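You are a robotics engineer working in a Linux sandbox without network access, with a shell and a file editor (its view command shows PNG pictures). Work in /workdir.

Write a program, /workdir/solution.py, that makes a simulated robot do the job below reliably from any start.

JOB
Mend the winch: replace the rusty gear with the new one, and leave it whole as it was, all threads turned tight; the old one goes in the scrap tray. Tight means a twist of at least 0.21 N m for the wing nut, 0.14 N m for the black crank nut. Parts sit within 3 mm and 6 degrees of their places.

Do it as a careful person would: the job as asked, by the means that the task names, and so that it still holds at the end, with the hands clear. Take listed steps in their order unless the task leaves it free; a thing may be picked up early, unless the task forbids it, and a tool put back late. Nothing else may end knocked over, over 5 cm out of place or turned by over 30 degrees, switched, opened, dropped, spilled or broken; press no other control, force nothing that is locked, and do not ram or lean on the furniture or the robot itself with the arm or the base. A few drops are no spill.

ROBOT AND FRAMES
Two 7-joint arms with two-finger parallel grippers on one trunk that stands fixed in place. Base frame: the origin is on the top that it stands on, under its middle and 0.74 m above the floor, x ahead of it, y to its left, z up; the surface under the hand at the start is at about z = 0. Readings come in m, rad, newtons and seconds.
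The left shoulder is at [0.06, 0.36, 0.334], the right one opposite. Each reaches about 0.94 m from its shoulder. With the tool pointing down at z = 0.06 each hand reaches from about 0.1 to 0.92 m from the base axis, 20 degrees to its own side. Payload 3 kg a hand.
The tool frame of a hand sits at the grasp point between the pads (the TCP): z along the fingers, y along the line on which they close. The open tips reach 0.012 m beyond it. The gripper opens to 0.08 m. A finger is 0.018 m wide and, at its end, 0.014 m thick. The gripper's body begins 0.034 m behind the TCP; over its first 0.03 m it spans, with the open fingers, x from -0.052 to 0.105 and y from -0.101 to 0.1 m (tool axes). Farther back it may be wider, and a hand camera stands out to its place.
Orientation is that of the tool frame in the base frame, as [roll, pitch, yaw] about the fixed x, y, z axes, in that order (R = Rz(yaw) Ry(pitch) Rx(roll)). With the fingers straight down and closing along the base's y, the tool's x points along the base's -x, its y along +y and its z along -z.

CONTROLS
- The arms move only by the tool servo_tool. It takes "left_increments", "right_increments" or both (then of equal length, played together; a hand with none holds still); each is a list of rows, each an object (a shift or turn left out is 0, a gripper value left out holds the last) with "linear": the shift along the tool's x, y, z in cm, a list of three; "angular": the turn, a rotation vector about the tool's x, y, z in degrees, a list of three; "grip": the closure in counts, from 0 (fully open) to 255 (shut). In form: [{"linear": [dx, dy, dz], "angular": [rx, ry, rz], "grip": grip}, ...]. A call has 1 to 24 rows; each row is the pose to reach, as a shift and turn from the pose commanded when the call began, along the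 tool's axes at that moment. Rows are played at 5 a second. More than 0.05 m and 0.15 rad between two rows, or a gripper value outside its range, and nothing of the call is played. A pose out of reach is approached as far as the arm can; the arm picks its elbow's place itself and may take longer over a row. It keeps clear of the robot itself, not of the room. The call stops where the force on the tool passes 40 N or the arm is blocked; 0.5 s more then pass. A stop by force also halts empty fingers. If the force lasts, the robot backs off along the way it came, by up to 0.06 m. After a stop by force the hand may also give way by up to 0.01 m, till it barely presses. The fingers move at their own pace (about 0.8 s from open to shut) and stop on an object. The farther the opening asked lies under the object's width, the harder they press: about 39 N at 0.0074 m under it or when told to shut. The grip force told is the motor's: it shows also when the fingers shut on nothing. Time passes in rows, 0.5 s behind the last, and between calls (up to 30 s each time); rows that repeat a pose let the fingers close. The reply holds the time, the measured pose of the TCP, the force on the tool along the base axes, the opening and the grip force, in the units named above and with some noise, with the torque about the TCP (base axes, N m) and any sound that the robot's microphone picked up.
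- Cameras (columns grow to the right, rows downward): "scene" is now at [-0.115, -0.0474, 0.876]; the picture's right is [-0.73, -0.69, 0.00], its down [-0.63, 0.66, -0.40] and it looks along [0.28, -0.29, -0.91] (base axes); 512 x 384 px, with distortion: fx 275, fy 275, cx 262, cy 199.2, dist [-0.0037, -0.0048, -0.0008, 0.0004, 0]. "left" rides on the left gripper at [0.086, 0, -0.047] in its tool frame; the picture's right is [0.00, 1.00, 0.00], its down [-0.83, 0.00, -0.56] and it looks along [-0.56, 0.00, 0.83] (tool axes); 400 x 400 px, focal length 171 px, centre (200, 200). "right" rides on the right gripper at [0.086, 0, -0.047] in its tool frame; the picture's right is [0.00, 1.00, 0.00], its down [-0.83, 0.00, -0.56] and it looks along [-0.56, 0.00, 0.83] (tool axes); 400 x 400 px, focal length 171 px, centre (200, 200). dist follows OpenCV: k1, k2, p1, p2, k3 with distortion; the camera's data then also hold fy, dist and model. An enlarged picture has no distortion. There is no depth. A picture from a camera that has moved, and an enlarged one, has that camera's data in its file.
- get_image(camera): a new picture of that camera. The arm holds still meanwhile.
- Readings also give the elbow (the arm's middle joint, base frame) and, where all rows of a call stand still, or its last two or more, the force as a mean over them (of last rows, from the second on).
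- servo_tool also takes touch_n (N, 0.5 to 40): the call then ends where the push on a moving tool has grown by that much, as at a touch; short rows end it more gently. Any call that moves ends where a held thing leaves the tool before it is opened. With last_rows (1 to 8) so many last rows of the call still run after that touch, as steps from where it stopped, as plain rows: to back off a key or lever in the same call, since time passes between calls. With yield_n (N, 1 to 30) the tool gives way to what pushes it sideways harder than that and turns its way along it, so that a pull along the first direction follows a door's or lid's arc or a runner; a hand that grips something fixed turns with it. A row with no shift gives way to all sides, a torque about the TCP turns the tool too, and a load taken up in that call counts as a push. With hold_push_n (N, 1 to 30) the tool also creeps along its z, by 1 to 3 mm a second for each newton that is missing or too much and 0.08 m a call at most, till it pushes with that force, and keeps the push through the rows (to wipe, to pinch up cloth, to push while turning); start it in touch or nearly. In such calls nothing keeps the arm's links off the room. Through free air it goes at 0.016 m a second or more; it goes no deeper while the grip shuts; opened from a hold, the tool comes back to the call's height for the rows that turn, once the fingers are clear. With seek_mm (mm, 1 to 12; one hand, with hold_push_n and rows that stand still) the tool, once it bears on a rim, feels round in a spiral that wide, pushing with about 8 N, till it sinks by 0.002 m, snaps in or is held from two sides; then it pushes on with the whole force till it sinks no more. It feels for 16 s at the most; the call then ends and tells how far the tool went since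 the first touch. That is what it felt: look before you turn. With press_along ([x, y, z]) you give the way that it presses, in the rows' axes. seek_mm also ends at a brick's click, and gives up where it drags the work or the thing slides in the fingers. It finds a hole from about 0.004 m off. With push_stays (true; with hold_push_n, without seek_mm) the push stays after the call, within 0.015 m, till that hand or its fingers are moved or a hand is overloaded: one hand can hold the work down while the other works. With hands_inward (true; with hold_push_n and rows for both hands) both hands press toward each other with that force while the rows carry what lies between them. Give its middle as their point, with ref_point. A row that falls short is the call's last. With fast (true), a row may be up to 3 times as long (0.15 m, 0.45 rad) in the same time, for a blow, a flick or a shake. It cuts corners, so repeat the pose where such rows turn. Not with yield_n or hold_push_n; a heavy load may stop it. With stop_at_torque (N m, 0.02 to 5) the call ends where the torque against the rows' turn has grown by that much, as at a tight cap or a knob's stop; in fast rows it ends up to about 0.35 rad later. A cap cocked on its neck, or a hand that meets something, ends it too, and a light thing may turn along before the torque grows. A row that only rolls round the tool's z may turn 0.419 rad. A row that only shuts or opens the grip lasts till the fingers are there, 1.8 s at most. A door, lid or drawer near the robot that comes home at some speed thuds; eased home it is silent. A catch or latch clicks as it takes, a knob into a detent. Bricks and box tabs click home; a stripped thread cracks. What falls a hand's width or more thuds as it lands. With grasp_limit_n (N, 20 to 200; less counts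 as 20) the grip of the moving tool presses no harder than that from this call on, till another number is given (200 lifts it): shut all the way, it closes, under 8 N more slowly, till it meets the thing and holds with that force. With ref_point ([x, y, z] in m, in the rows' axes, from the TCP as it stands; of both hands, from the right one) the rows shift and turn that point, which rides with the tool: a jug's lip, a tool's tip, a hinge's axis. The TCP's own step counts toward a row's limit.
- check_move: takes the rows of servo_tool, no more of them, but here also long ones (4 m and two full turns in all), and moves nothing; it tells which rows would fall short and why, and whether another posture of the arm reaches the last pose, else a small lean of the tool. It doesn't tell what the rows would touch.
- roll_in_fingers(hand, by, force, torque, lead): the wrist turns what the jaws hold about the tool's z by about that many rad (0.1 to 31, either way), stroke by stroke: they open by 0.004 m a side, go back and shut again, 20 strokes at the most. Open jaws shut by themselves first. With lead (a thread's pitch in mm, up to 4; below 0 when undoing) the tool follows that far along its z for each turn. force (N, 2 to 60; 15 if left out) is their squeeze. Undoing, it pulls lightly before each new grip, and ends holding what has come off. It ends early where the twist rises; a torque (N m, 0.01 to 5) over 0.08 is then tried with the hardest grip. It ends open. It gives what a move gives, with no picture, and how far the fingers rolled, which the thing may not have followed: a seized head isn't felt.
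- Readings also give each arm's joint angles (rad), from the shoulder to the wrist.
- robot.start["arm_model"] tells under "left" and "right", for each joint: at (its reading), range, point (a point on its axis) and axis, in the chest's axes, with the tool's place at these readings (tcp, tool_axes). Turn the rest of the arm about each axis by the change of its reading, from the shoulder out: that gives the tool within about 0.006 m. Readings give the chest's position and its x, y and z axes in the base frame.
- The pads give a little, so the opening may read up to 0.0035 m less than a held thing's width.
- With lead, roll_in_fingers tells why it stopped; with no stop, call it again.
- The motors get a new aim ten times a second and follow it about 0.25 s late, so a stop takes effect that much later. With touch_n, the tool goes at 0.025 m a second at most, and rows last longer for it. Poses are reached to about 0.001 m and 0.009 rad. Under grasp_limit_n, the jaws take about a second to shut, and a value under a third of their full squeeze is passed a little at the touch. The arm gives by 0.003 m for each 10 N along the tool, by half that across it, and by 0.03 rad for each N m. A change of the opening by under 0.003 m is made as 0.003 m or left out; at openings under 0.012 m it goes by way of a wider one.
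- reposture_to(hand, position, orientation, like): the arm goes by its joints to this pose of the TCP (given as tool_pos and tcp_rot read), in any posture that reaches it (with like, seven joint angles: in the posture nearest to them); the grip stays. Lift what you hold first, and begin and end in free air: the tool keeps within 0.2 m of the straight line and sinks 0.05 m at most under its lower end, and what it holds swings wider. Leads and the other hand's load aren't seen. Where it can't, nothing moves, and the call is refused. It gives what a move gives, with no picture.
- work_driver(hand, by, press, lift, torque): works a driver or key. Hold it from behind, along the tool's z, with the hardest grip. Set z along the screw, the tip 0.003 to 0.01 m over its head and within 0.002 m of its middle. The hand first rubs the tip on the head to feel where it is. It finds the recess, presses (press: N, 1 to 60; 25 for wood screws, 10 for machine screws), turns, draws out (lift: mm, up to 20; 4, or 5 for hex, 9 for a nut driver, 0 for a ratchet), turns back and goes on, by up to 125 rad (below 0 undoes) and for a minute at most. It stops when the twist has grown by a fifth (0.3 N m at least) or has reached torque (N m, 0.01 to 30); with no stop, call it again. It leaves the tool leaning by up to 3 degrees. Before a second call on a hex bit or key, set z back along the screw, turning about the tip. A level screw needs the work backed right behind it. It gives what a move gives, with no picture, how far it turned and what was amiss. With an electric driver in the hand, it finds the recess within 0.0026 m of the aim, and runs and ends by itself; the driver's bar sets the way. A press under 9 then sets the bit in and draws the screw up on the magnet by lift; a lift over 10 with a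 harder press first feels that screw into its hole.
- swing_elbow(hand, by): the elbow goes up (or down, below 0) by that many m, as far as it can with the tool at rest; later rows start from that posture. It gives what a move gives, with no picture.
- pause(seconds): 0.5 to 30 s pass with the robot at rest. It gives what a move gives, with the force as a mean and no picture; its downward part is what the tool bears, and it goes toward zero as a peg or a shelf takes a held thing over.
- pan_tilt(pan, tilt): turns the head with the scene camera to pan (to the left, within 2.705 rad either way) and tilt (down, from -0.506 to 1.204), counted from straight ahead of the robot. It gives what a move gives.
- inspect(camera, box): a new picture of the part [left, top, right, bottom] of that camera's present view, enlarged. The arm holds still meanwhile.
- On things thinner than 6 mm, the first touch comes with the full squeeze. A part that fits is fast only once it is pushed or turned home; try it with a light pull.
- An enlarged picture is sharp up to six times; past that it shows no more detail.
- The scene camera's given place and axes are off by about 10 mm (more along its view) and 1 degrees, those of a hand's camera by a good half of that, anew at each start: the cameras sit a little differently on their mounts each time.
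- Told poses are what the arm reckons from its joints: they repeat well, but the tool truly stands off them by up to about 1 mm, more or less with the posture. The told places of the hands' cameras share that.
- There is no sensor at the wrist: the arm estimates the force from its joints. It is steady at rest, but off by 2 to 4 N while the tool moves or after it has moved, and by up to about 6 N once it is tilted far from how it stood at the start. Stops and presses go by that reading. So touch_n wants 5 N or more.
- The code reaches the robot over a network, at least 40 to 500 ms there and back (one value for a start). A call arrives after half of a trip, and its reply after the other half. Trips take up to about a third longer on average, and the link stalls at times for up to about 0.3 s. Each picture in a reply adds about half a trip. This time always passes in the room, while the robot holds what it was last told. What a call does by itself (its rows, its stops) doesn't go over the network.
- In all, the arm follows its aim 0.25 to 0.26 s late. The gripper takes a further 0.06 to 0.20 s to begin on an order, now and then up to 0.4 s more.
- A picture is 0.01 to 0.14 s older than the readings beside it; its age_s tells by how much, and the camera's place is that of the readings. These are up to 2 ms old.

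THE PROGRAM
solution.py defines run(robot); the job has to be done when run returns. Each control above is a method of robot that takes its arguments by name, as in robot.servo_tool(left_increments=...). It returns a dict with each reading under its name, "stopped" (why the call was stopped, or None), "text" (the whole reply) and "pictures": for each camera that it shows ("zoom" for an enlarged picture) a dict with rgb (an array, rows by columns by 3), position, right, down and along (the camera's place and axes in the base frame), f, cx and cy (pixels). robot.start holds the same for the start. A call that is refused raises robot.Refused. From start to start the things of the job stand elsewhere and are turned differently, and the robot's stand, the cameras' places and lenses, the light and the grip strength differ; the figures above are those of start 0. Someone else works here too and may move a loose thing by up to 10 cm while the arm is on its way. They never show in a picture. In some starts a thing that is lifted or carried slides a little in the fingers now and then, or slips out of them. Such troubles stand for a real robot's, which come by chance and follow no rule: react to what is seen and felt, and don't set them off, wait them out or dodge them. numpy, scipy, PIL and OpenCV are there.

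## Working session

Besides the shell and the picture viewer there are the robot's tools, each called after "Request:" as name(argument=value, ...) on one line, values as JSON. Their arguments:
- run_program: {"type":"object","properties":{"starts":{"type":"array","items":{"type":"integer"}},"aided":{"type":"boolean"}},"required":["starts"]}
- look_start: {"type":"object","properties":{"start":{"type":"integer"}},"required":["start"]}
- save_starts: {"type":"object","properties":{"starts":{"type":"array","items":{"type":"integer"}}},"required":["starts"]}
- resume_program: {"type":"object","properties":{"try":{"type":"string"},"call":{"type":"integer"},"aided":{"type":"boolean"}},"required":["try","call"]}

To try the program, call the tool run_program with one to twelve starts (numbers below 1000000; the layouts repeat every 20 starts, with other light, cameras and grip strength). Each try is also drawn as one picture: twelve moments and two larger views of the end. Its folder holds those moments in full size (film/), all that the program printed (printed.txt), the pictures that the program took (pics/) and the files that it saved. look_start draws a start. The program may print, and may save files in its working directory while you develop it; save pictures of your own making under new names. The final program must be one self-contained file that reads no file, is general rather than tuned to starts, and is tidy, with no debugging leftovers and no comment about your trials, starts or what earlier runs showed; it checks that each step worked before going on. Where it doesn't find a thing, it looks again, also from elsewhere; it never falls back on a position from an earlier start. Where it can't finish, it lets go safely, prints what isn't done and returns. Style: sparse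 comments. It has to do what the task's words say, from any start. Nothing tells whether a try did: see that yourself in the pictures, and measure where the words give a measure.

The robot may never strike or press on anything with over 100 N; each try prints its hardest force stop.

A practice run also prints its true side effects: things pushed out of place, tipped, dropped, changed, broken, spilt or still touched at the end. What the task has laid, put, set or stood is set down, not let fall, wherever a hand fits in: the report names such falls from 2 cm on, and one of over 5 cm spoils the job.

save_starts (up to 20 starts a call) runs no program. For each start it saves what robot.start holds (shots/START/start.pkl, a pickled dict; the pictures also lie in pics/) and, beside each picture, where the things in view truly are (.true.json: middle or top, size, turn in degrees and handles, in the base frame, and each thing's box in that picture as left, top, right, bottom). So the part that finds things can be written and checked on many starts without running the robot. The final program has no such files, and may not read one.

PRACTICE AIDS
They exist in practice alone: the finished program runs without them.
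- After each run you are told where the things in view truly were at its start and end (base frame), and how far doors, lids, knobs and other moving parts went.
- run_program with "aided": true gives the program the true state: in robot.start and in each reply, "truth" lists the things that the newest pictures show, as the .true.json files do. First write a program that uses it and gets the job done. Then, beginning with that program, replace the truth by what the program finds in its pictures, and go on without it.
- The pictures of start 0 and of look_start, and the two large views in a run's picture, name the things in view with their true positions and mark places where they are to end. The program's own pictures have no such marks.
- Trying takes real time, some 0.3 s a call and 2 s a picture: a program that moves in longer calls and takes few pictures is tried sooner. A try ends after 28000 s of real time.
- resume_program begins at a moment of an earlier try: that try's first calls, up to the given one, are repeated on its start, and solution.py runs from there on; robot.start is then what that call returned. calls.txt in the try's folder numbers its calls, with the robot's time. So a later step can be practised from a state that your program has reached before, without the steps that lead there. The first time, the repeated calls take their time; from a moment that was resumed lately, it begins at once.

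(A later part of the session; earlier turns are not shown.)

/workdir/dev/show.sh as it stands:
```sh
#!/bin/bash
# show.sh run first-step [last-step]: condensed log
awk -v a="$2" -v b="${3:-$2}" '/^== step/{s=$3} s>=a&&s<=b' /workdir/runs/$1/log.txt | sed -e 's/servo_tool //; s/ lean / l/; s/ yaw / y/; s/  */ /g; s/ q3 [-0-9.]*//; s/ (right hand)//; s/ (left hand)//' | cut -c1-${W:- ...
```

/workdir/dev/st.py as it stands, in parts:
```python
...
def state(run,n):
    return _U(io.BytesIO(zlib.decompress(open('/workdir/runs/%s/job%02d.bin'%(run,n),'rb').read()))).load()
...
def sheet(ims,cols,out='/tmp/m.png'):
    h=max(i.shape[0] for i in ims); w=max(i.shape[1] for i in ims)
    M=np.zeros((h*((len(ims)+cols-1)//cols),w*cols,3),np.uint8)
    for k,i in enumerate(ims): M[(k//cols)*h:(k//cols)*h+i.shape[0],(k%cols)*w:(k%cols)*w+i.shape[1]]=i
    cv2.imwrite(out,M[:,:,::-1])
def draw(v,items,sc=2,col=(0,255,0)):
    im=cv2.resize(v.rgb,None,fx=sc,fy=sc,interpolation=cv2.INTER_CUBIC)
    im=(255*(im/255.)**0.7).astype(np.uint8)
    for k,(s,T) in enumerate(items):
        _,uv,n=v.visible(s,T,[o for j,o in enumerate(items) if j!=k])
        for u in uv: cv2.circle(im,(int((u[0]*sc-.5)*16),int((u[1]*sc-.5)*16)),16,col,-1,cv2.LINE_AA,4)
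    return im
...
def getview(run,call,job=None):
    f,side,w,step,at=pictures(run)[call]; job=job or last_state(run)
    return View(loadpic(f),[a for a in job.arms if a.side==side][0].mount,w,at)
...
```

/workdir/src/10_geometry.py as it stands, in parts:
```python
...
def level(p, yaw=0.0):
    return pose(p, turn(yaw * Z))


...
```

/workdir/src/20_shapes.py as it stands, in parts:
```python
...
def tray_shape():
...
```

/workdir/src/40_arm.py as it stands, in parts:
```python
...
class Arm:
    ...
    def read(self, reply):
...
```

```bash
cd /workdir; W=160 dev/show.sh 026_start110 9 | cut -c1-160 | head -90
```

```text
== step 9 scrap after call 246
 > choose rusty gear 
 #247 check_move right=21 right hand would fall short: row 18, 19, 20, 21 (row 18: joint 4 at its end (1 is at the shoulder); short by 0.019 m and 0.035 rad; an
 #248 check_move right=21 right hand would fall short: row 18, 19, 20, 21 (row 18: joint 4 at its end (1 is at the shoulder); short by 0.019 m and 0.035 rad; an
 #249 check_move right=21 right hand would fall short: row 18, 19, 20, 21 (row 18: joint 4 at its end (1 is at the shoulder); short by 0.019 m and 0.07 rad; ano
 #250 check_move right=21 right hand would fall short: row 18, 19, 20, 21 (row 18: joint 4 at its end (1 is at the shoulder); short by 0.019 m and 0.0 rad; anot
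 #251 check_move right=21 right hand would fall short: row 18, 19, 20, 21 (row 18: joint 4 at its end (1 is at the shoulder); short by 0.017 m and 0.087 rad; an
 #252 check_move right=21 right hand would fall short: row 18, 19, 20, 21 (row 18: joint 4 at its end (1 is at the shoulder); short by 0.017 m and 0.087 rad; an
 #253 check_move right=21 right hand would fall short: row 18, 19, 20, 21 (row 18: joint 4 at its end (1 is at the shoulder); short by 0.017 m and 0.122 rad; an
 #254 check_move right=21 right hand would fall short: row 18, 19, 20, 21 (row 18: joint 4 at its end (1 is at the shoulder); short by 0.019 m and 0.07 rad; ano
 plan None
 > park rusty gear 
 > choose rusty gear 
 plan ('right', '[0.0 0.0 85.0] y90.0 l0.0', '[470.0 -60.0 0.0] yaw -90.0 lean 0.0')
 > grasp right rusty gear 
 #255 right=3 t527 [390.5 249.4 134.8] y90.0 l0.3 f[-2. 0. -1.] tq 0.12 w 65.9 q7 -0.39
 #256 right=8 t529 [366.2 36.8 134.9] y68.0 l0.4 f[-1. 0. 0.] tq 0.08 w 30.7 q7 -0.23
 #258 inspect camer=right box=[116, 69, 361, 314]
 match n792 [339.3 48.5 0.0] y-21.9 l0.0 q 0.84 (0.3s)
 > trace_fitted rusty gear
 match n228 [366.2 37.6 11.8] y-20.7 l0.1 q 0.72 (0.0s)
 #259 right=1 t532 [366.3 37.4 134.9] y69.1 l0.3 f[-2. 0. 0.] tq -0.09 w 30.7 q7 -0.24
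 #260 right=8 touch=8 t534 [366.3 37.7 97.2] y69.1 l0.3 f[-1. -0. 1.] tq 0.02 w 30.7 q7 -0.21
 #261 right=1 t536 [366.1 37.6 96.8] y69.1 l0.2 f[-1. 0. 0.] tq 0.07 w 17.0 q7 -0.21
 > lift right rusty gear
 #262 right=22 touch=12 t541 [366.0 37.1 205.6] y69.1 l0.3 f[-1. -0. -2.] tq -0.08 w 17.0 q7 -0.29
 > set_down right 
 #263 right=10 t543 [469.5 -60.7 99.5] y0.2 l0.2 f[-2. 1. -2.] tq 0.12 w 17.0 q7 0.61
 > trace_held right
 #265 inspect camer=right box=[132, 159, 298, 325]
 T rusty gear [0.47, -0.06, 0.059] y-90.0 t0 z0.015
 nominal q 0.57 [469.4 -60.5 15.1] y-90.2 l0.1
 match n228 [469.3 -60.6 15.0] y-90.2 l0.2 q 0.61 (0.3s)
 hold [-0.0 -0.1 84.8] y90.0 l0.1 slid False change [ 0. 0. -0.] [0. 0. 0.] world [469.3 -60.4 15.1] yaw -90.2 lean 0.2
 #266 right=1 t546 [469.4 -60.7 99.9] y-0.2 l0.2 f[-2. -0. -1.] tq 0.12 w 17.0 q7 0.61
 #267 right=5 touch=6 t548 [469.6 -60.7 84.7] y-0.2 l0.2 f[ 0. 1. -1.] tq 0.14 w 17.0 q7 0.61 STOP row 5: touch; line
 T rusty gear [0.469, -0.061, 0.044] y-90.0 t0 z0.0
 #268 right=1 t549 [469.7 -60.6 84.8] y-0.2 l0.2 f[-1. 1. 1.] tq 0.09 w 31.1 q7 0.61
 #269 right=1 t550 [469.3 -60.7 114.2] y-0.2 l0.2 f[-1. 0. -1.] tq -0.05 w 31.1 q7 0.62
 #271 inspect camer=right box=[143, 144, 282, 283]
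 T rusty gear [0.469, -0.06, 0.044] y-90.0 t0 z0.0
 match n228 [468.9 -60.7 -0.0] y-90.4 l0.0 q 0.60 (0.2s)
 > choose rusty gear 
 plan ('left', '[0.0 0.0 86.9] y90.0 l20.1', '[151.5 -189.7 3.0] yaw 154.7 lean 0.0')
 > grasp left rusty gear 
 #272 right=1 t552 [469.3 -60.5 135.5] y-0.2 l0.2 f[-1. 2. 0.] tq -0.01 w 31.1 q7 0.62
 #273 right=23 t558 [303.2 -612.0 329.9] y-0.8 l0.3 f[-1. 1. 0.] tq -0.19 w 31.1 q7 -0.45
 #274 swing_elbow hand=right by=0.2 t559 [303.2 -611.7 329.7] y-0.8 l0.2 f[-0. -0. 0.] tq 0.03 w 31.1 q7 -0.60
 #275 left_=24 t564 [467.3 -60.6 134.4] y-0.6 l20.0 f[ 0. 1. -1.] tq -0.03 w 30.3 q7 1.44
 #277 inspect camer=left box=[114, 97, 266, 249]
 match n228 [469.5 -59.9 -0.0] y-90.1 l0.0 q 0.64 (0.2s)
 #278 left_=1 t567 [467.5 -59.4 134.2] y-0.6 l20.1 f[1. 0. 1.] tq -0.18 w 30.3 q7 1.44
 #279 left_=10 touch=8 t570 [467.7 -59.5 86.1] y-0.6 l20.1 f[-0. -2. 0.] tq -0.20 w 30.3 q7 1.55
 #280 left_=1 t571 [467.6 -59.6 86.2] y-0.6 l20.1 f[-0. -2. 0.] tq -0.24 w 17.0 q7 1.55
 > lift left rusty gear
 #281 left_=3 touch=12 t572 [467.2 -59.7 97.7] y-0.6 l20.1 f[ 0. -2. -3.] tq -0.04 w 17.0 q7 1.52
 #282 left_=17 t576 [151.5 -187.6 139.9] y-115.1 l20.0 f[-0. -1. -3.] tq -0.29 w 17.0 q7 -0.16
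 #283 swing_elbow hand=left by=0.2 t578 [151.9 -187.2 138.9] y-115.5 l20.0 f[ 0. 1. -4.] tq -0.19 w 17.0 q7 -0.73
 T rusty gear [0.151, -0.189, 0.097] y155.0 t0 z0.053
 #285 inspect camer=left box=[29, 0, 351, 322]
 T rusty gear [0.151, -0.19, 0.097] y155.0 t0 z0.053
 match n438 [152.4 -191.2 -0.0] y155.5 l0.0 q 0.38 (0.3s)
 match n438 [152.9 -190.2 -0.0] y156.6 l0.0 q 0.37 (0.3s)
!! Trying again: the scrap tray is not where it was
 > recover
 > lift left rusty gear
 #286 left_=3 touch=12 t581 [151.9 -187.4 151.2] y-115.5 l20.0 f[ 0. 0. -3.] tq -0.14 w 17.0 q7 -0.74
 > find scrap tray
 #287 left_=4 t583 [150.9 -189.0 195.7] y-125.0 l1.0 f[-0. -1. -1.] tq -0.01 w 17.0 q7 -0.65
 #288 swing_elbow hand=left by=0.2 t584 [151.2 -189.1 195.6] y-124.9 l1.2 f[-0. -0. -1.] tq 0.00 w 17.0 q7 -0.65
 T rusty gear [0.158, -0.18, 0.154] y145.0 t19 z0.108
 > on_bench left scrap tray 0.1200
 #290 inspect camer=left box=[37, 0, 351, 314]
 T rusty gear [0.158, -0.18, 0.155] y145.0 t19 z0.109
 #292 inspect camer=left box=[64, 20, 328, 284]
 match n438 [153.3 -188.5 -0.0] y155.3 l0.0 q 0.49 (0.5s)
 #294 inspect camer=left box=[57, 0, 351, 294]
 match n438 [148.2 -206.6 0.0] y63.9 l0.0 q 0.55 (0.4s)
 > choose rusty gear 
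 plan ('left', '[-0.0 -1.9 86.2] y90.0 l20.1', '[158.0 -186.4 3.0] yaw 153.9 lean 0.0')
 #295 left_=4 t591 [157.8 -184.4 134.6] y-115.3 l21.0 f[-0. -1. -3.] tq -0.14 w 17.0 q7 -0.74
 #296 left_=1 t592 [159.3 -184.9 139.5] y-116.4 l20.4 f[ 1. -1. -4.] tq -0.33 w 17.0 q7 -0.76
 #297 swing_elbow hand=left by=0.2 t593 [159.0 -184.9 139.4] y-116.3 l20.0 f[-1. -0. -4.] tq -0.11 w 17.0 q7 -0.97
 T rusty gear [0.158, -0.187, 0.097] y154.0 t0 z0.053
 #299 inspect camer=left box=[61, 5, 320, 264]
 match n438 [154.4 -210.4 0.0] y63.3 l0.0 q 0.40 (0.4s)
 match n438 [154.4 -211.0 0.0] y64.0 l0.0 q 0.39 (0.4s)
!! Trying again: the scrap tray is not where it was
 > recover
 > lift left rusty gear
```

```bash
cd /workdir; W=160 dev/show.sh 026_start110 9 | cut -c1-160 | tail -n +91 | grep -v "^ T\|match" | head -40; cat > /tmp/a.py <<'E'
exec(open('/workdir/dev/st.py').read())
run='026_start110'; job=state(run,9); ims=[]
for c in (285,292):
    v=getview(run,c,job); T=level([.151,-.19,0],math.radians(154))
    ims+=[draw(v,[(tray_shape(),T)],sc=1.5)]
run='026_start116'; job=state(run,12)
for c in (347,349,351,397):
    ims+=[draw(getview(run,c,job),[],sc=1.5)]
sheet(ims,3)
E
python3 /tmp/a.py
```

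```text
 #300 left_=3 touch=12 t596 [158.7 -185.1 150.9] y-116.3 l20.0 f[-2. -2. -3.] tq 0.05 w 17.0 q7 -0.97
 > find scrap tray
 #301 left_=4 t598 [150.6 -201.8 174.8] y-124.1 l4.5 f[ 0. -2. -2.] tq -0.24 w 17.0 q7 -0.73
 #302 left_=1 t598 [150.6 -201.9 174.7] y-124.1 l4.5 f[ 0. -2. -2.] tq -0.26 w 17.0 q7 -0.73
 #303 left_=1 t599 [150.5 -201.9 174.7] y-124.1 l4.5 f[ 0. -2. -2.] tq -0.25 w 17.0 q7 -0.73
!! Trying again: the left arm fell short
 > recover
 > lift left rusty gear
 #304 left_=3 touch=12 t602 [150.9 -201.9 186.7] y-124.1 l4.5 f[ 1. -1. -4.] tq -0.17 w 17.0 q7 -1.05
 > find scrap tray
 #305 left_=2 t603 [150.9 -201.9 186.7] y-124.1 l4.5 f[ 1. -1. -4.] tq -0.18 w 17.0 q7 -1.05
 #306 left_=1 t604 [150.9 -201.9 186.7] y-124.1 l4.5 f[ 1. -1. -4.] tq -0.17 w 17.0 q7 -1.05
 #307 left_=1 t605 [150.9 -201.9 186.7] y-124.1 l4.5 f[ 1. -1. -4.] tq -0.18 w 17.0 q7 -1.05
!! Trying again: the left arm fell short
 > recover
 > lift left rusty gear
 #308 left_=3 touch=12 t606 [150.9 -201.9 186.7] y-124.1 l4.5 f[ 1. -1. -4.] tq -0.15 w 17.0 q7 -1.05
 #309 left_=3 touch=6 t607 [151.3 -202.3 174.9] y-124.1 l4.5 f[ 0. -1. -4.] tq -0.02 w 17.0 q7 -1.07
 #310 left_=1 t608 [150.2 -201.8 175.0] y-124.1 l4.5 f[ 1. -2. -1.] tq -0.09 w 31.1 q7 -1.07
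 #311 left_=1 t609 [150.3 -201.6 186.5] y-124.1 l4.5 f[ 1. -1. 0.] tq -0.22 w 31.1 q7 -1.04
!! Trying again: the left arm fell short
 > recover
 > find scrap tray
 #312 left_=1 t610 [150.5 -201.7 186.4] y-124.1 l4.5 f[ 1. -1. 0.] tq -0.22 w 31.1 q7 -1.04
 #313 left_=1 t611 [150.4 -201.7 186.4] y-124.1 l4.5 f[ 1. -1. 0.] tq -0.24 w 31.1 q7 -1.04
 #314 left_=1 t612 [150.5 -201.7 186.4] y-124.1 l4.5 f[ 1. -1. 0.] tq -0.24 w 31.1 q7 -1.04
!! Trying again: the left arm fell short
 > give_up
 #315 right=1 t613 [303.2 -611.8 329.7] y-0.9 l0.2 f[-0. 0. 0.] tq -0.02 w 44.8 q7 -0.60
 #316 left_=1 t614 [150.5 -201.7 186.4] y-124.1 l4.5 f[ 1. -1. 0.] tq -0.22 w 44.8 q7 -1.04
 #317 left_=5 t615 [150.5 -201.7 186.4] y-124.1 l4.5 f[ 0. -1. 0.] tq -0.22 w 44.8 q7 -1.04
!! Stopped: too many setbacks. Not done: scrap the rusty gear, fit the new gear, fit the cover plate, fit the wing nut, fit the wing nut, fit the crank, fit the
!! steps 9
```

View /tmp/m.png

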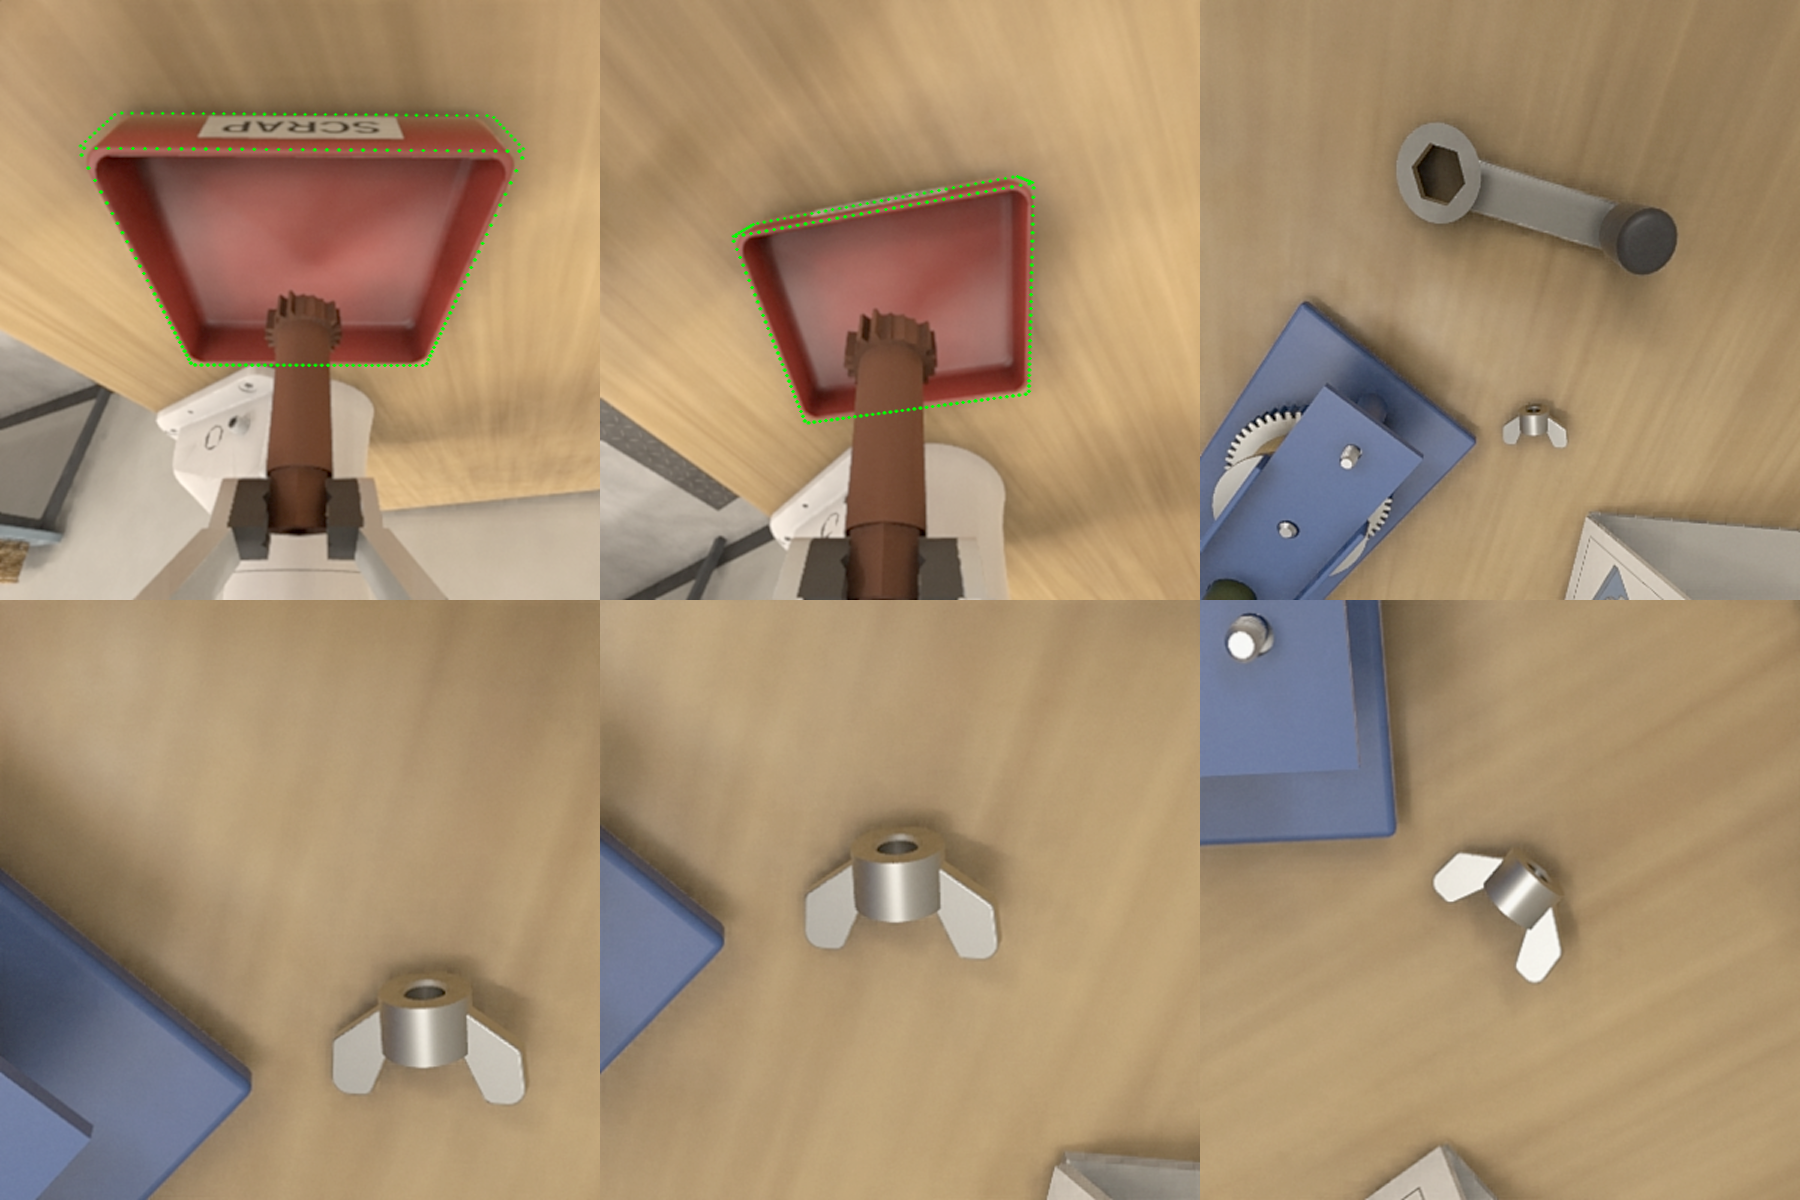

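```bash
cd /workdir; ls; wc -l src/*.py dev/*.py; cat src/10_geometry.py src/20_shapes.py
```

```text
__pycache__
dev
pics
runs
shots
solution.py
src
start0
   170 src/10_geometry.py
    78 src/20_shapes.py
   231 src/30_vision.py
    85 src/35_colour.py
   213 src/40_arm.py
   153 src/50_things.py
   189 src/60_eyes.py
   179 src/70_hands.py
   357 src/80_job.py
   162 dev/base.py
    76 dev/geo.py
    17 dev/lay.py
    15 dev/lib.py
   201 dev/log.py
    13 dev/mont.py
    83 dev/shapes_param.py
    62 dev/st.py
    17 dev/surv.py
    20 dev/x_cal.py
    34 dev/x_reach.py
    25 dev/x_read.py
    36 dev/x_survey.py
  2416 total
import contextlib
import itertools
import math

import cv2
import numpy as np
from scipy.optimize import least_squares
from scipy.spatial.transform import Rotation

PI = math.pi
X, Y, Z = np.eye(3)


def wrap(a, period=2 * PI):
    return (a + period / 2) % period - period / 2


def norm(v):
    return float(np.linalg.norm(v))


def unit(v):
    return v / (np.linalg.norm(v, axis=-1, keepdims=True) + 1e-12)


def turn(vector):
    return Rotation.from_rotvec(vector).as_matrix()


def turn_vector(R):
    return Rotation.from_matrix(R).as_rotvec()


def pose(p=(0, 0, 0), R=None):
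    T = np.eye(4)
    T[:3, 3] = p
    if R is not None:
        T[:3, :3] = R
    return T


def level(p, yaw=0.0):
    return pose(p, turn(yaw * Z))


def inverse(T):
    return pose(-T[:3, :3].T @ T[:3, 3], T[:3, :3].T)


def apply(T, points):
    return np.asarray(points, float) @ T[:3, :3].T + T[:3, 3]


def moved(T, shift):
    return pose(T[:3, 3] + shift, T[:3, :3])


def heading(T):
    return math.atan2(T[1, 0] - T[0, 1], T[0, 0] + T[1, 1])


def lean(T):
    return math.acos(np.clip(T[2, 2], -1, 1))


def circle(count):
    a = (np.arange(count) + 0.5) * 2 * PI / count
    return np.c_[np.cos(a), np.sin(a), np.zeros(count)]


class Shape:
    """Edge samples, round walls and convex solids of a rigid thing, in metres."""

    def __init__(self, spacing=0.002, roughness=0.00025):
        self.spacing, self.roughness = spacing, roughness
        self.edges = np.zeros((0, 4, 3))  # point, tangent, normals of the two faces
        self.blunt = np.zeros(0, bool)  # such edges show only in the outline
        self.walls, self.solids = [], []

    def edge(self, points, tangent, first, second):
        block = np.stack(np.broadcast_arrays(points, tangent, first, second), 1)
        self.edges = np.concatenate([self.edges, block])
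        self.blunt = np.r_[self.blunt, np.zeros(len(block), bool)]
        return self

    def rounded(self):
        self.blunt[:] = True
        return self

    def line(self, a, b, first, second):
        count = max(1, int(norm(b - a) / self.spacing + 0.3))
        steps = (np.arange(count)[:, None] + 0.5) / count
        return self.edge(a + steps * (b - a), unit(b - a), first, second)

    def ring(self, x, y, radius, z, face=Z, outer=False):
        out = circle(max(12, int(2 * PI * radius / self.spacing)))
        return self.edge([x, y, z] + radius * out, np.cross(Z, out), face, out if outer else face)

    def outline(self, corners, z, face=Z):
        corners = np.c_[corners, np.full(len(corners), z)]
        for a, b in zip(corners, np.roll(corners, -1, 0)):
            self.line(a, b, face, face)
        return self

    def prism(self, corners, low, high, edges='top foot sides'):
        corners = np.c_[corners, np.zeros(len(corners))]
        nexts = np.roll(corners, -1, 0)
        outs = unit(np.cross(nexts - corners, Z))
        for a, b, out, before in zip(corners, nexts, outs, np.roll(outs, 1, 0)):
            if 'top' in edges:
                self.line(a + high * Z, b + high * Z, Z, out)
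            if 'foot' in edges:
                self.line(a + low * Z, b + low * Z, -Z, out)
            if 'sides' in edges:
                self.line(a + low * Z, a + high * Z, before, out)
        planes = np.r_[np.c_[outs, -(outs * corners).sum(1)], [[0, 0, 1, -high], [0, 0, -1, low]]]
        self.solids.append((planes, np.r_[corners + low * Z, corners + high * Z]))
        return self

    def box(self, x0, x1, y0, y1, low, high, edges='top foot sides'):
        return self.prism(np.array([[x0, y0], [x1, y0], [x1, y1], [x0, y1]]), low, high, edges)

    def cylinder(self, x, y, radius, low, high, edges='top foot sides'):
        if 'top' in edges:
            self.ring(x, y, radius, high, Z, True)
        if 'foot' in edges:
            self.ring(x, y, radius, low, -Z, True)
        if 'sides' in edges:
            self.walls.append((np.array([x, y, low]), np.array([x, y, high]), radius))
        return self.prism([x, y] + radius * circle(16)[:, :2], low, high, '')

    def add(self, other, T=np.eye(4)):
        edges = other.edges @ T[:3, :3].T
        edges[:, 0] += T[:3, 3]
        self.edges, self.blunt = np.concatenate([self.edges, edges]), np.r_[self.blunt, other.blunt]
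        self.walls += [(apply(T, a), apply(T, b), radius) for a, b, radius in other.walls]
        self.solids += [(planes @ inverse(T), apply(T, hull)) for planes, hull in other.solids]
        return self

    def corners(self):
        return np.concatenate([hull for _, hull in self.solids])

    def hides(self, points, eye):
        hidden = np.zeros(len(points), bool)
        for planes, _ in self.solids:
            start = points @ planes[:, :3].T + planes[:, 3] + 0.0003
            slope = planes[:, :3] @ eye + planes[:, 3] + 0.0003 - start
            cross = -start / np.where(abs(slope) < 1e-12, 1e-12, slope)
            enter = np.where(slope < 0, cross, 0).max(1).clip(0)
            leave = np.where(slope >= 0, cross, 1).min(1).clip(None, 1)
            hidden |= enter < leave
        return hidden

    def seen_from(self, eye):
        """Points and tangents of the edges and outlines that are visible from eye."""
        sight = unit(eye - self.edges[:, 0])
        facing = np.einsum('ni,nki->nk', sight, self.edges[:, 2:]) > 0.03
        found = [self.edges[facing.any(1) & ~(self.blunt & facing.all(1)), :2]]
        for a, b, radius in self.walls:
            axis = unit(b - a)
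            across = eye - a - axis * (axis @ (eye - a))
            if norm(across) > 2 * radius:
                c = radius / norm(across)
                count = max(1, int(norm(b - a) / self.spacing + 0.3))
                middle = a + (np.arange(count)[:, None] + 0.5) / count * (b - a) + radius * c * unit(across)
                side = radius * math.sqrt(1 - c * c) * np.cross(axis, unit(across))
                found += [np.stack(np.broadcast_arrays(middle + s * side, axis), 1) for s in (-1, 1)]
        found = np.concatenate(found)
        found = found[~self.hides(found[:, 0], eye)]
        return found[:, 0], found[:, 1]


# The winch's axes: x from the drum to the spindle, y toward the crank's handle, z up.
STUD, SPINDLE, DRUM, PIN_TOP = 0.076, 0.029, -0.025, 0.109
UPRIGHT = pose(R=np.array([X, Z, -Y]).T)
SIDEWAYS = pose(R=np.array([Y, Z, X]).T)


def hexagon(flat):
    return circle(6)[:, :2] * flat / math.cos(PI / 6)


def frame_shape():
    s = Shape(0.003).box(-0.0952, 0.0952, -0.0501, 0.0501, 0.0068, 0.0092).rounded().box(-0.094, 0.094, -0.049, 0.049, 0, 0.007, '')
    s.spacing = 0.002
    for x in (-STUD, STUD):
        s.cylinder(x, 0, 0.007, 0.009, 0.054, 'top sides').cylinder(x, 0, 0.0029, 0.054, 0.066, 'sides')
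    s.cylinder(DRUM, 0, 0.041, 0.012, 0.024, '').cylinder(DRUM, 0, 0.034, 0.024, 0.0521, 'top')
    s.cylinder(SPINDLE, 0, 0.009, 0.009, 0.012, 'top').cylinder(SPINDLE, 0, 0.0044, 0.012, 0.1, 'sides')
    return s.cylinder(SPINDLE, 0, 0.004, 0.1, 0.109, 'sides')


def plate_shape():
    s = Shape().box(-0.092, 0.092, -0.023, 0.023, 0, 0.004)
    s.box(-0.0498, 0.0498, 0.0234, 0.0258, 0, 0.0116).box(-0.0498, 0.0498, -0.0258, -0.0234, 0, 0.0116)
    for x, radius in ((-STUD, 0.0033), (STUD, 0.0033), (DRUM, 0.0049), (SPINDLE, 0.0117)):
        s.ring(x, 0, radius, 0.004).ring(x, 0, radius, 0, -Z)
    return s


def gear_shape():
    s = Shape(0.0015).cylinder(0, 0, 0.0135, 0, 0.012, '').cylinder(0, 0, 0.011, 0.012, 0.0715)
    s.prism(hexagon(0.0085), 0.0715, 0.087, 'top sides')
    return s.ring(0, 0, 0.005, 0.087).ring(0, 0, 0.005, 0, -Z)


def knob_shape():
    s = Shape(0.0015, 0.0005).cylinder(0, 0, 0.0148, 0, 0.0148, 'foot sides')
    return s.ring(0, 0, 0.0133, 0.016).ring(0, 0, 0.004, 0, -Z)


def crank_shape():
    s = Shape(0.0015).box(-0.0089, 0.0089, 0.012, 0.085, 0.003, 0.004, 'top foot').rounded()
    s.cylinder(0, 0, 0.0155, 0, 0.016).outline(hexagon(0.0087), 0.016).outline(hexagon(0.0087), 0, -Z)
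    return s.cylinder(0, 0.075, 0.0102, 0.01, 0.046, 'sides')


def wing_shape():
    s = Shape(0.001).cylinder(0, 0, 0.0075, 0, 0.01).ring(0, 0, 0.0033, 0.01).ring(0, 0, 0.0033, 0, -Z)
    profile = np.array([[7.5, 3.3], [16, 9.3], [16.5, 17], [14.8, 18.7], [10.3, 18.8], [6.2, 10]]) / 1000
    blade = Shape(0.001).prism(profile, -0.0016, 0.0016, 'top foot')
    return s.add(blade, UPRIGHT).add(blade, level(0 * Z, PI) @ UPRIGHT)


def tray_shape():
    rim = np.array([[-0.075, -0.06], [0.075, -0.06], [0.075, 0.06], [-0.075, 0.06]])
    s = Shape(0.004).prism(rim, 0, 0.035).outline(rim, 0.035)
    s.solids.clear()
    for x, y in ((-0.075, -0.06), (0.072, 0.057)):
        s.box(x, x + 0.003, -0.06, 0.06, 0, 0.035, '').box(-0.075, 0.075, y, y + 0.003, 0, 0.035, '')
    return s.prism(rim, 0, 0.003, '')


def finger_shape(width):
    """The clear edges of both fingers in the tool's axes; lengths in mm from the pad's face."""
    lines = (((9, 1, 10.1), (9, 13, 10.1)), ((9, 9.5, -4), (9, 9.5, 9)), ((9, 14.35, -4), (9, 14.35, 9)),
             ((-9, 1, -4.75), (-9, 7, -4.75)), ((-9, 0.25, -4.5), (-9, 0.25, 1)), ((-8, 8, -5.5), (8, 8, -5.5)),
             ((9, 15.9, -5.5), (9, 23.6, -17.5)), ((-9, 8, -5.5), (-9, 15.7, -17.5)))
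    blocks = (((0.3, -4.7), (14.3, -4.7), (14.3, 10), (0.3, 10)), ((20, -34), (26.5, -34), (26.5, -22), (15.8, -5.5), (8.1, -5.5)))
    s = Shape(0.001)
    for side in (-1, 1):
        for ends in lines:
            a, b = (np.array(ends) / 1000 + width / 2 * Y - 0.0008 * Z) * [1, side, 1]
            s.line(a, b, X, X)
        for corners in blocks:
            corners = (np.array(corners) / 1000 + [width / 2, -0.0005]) * [side, 1]
            s.add(Shape().prism(corners[::side], -0.009, 0.009, ''), SIDEWAYS)
    return s.box(-0.052, 0.052, -0.1, 0.1, -0.036, -0.034, '')
```

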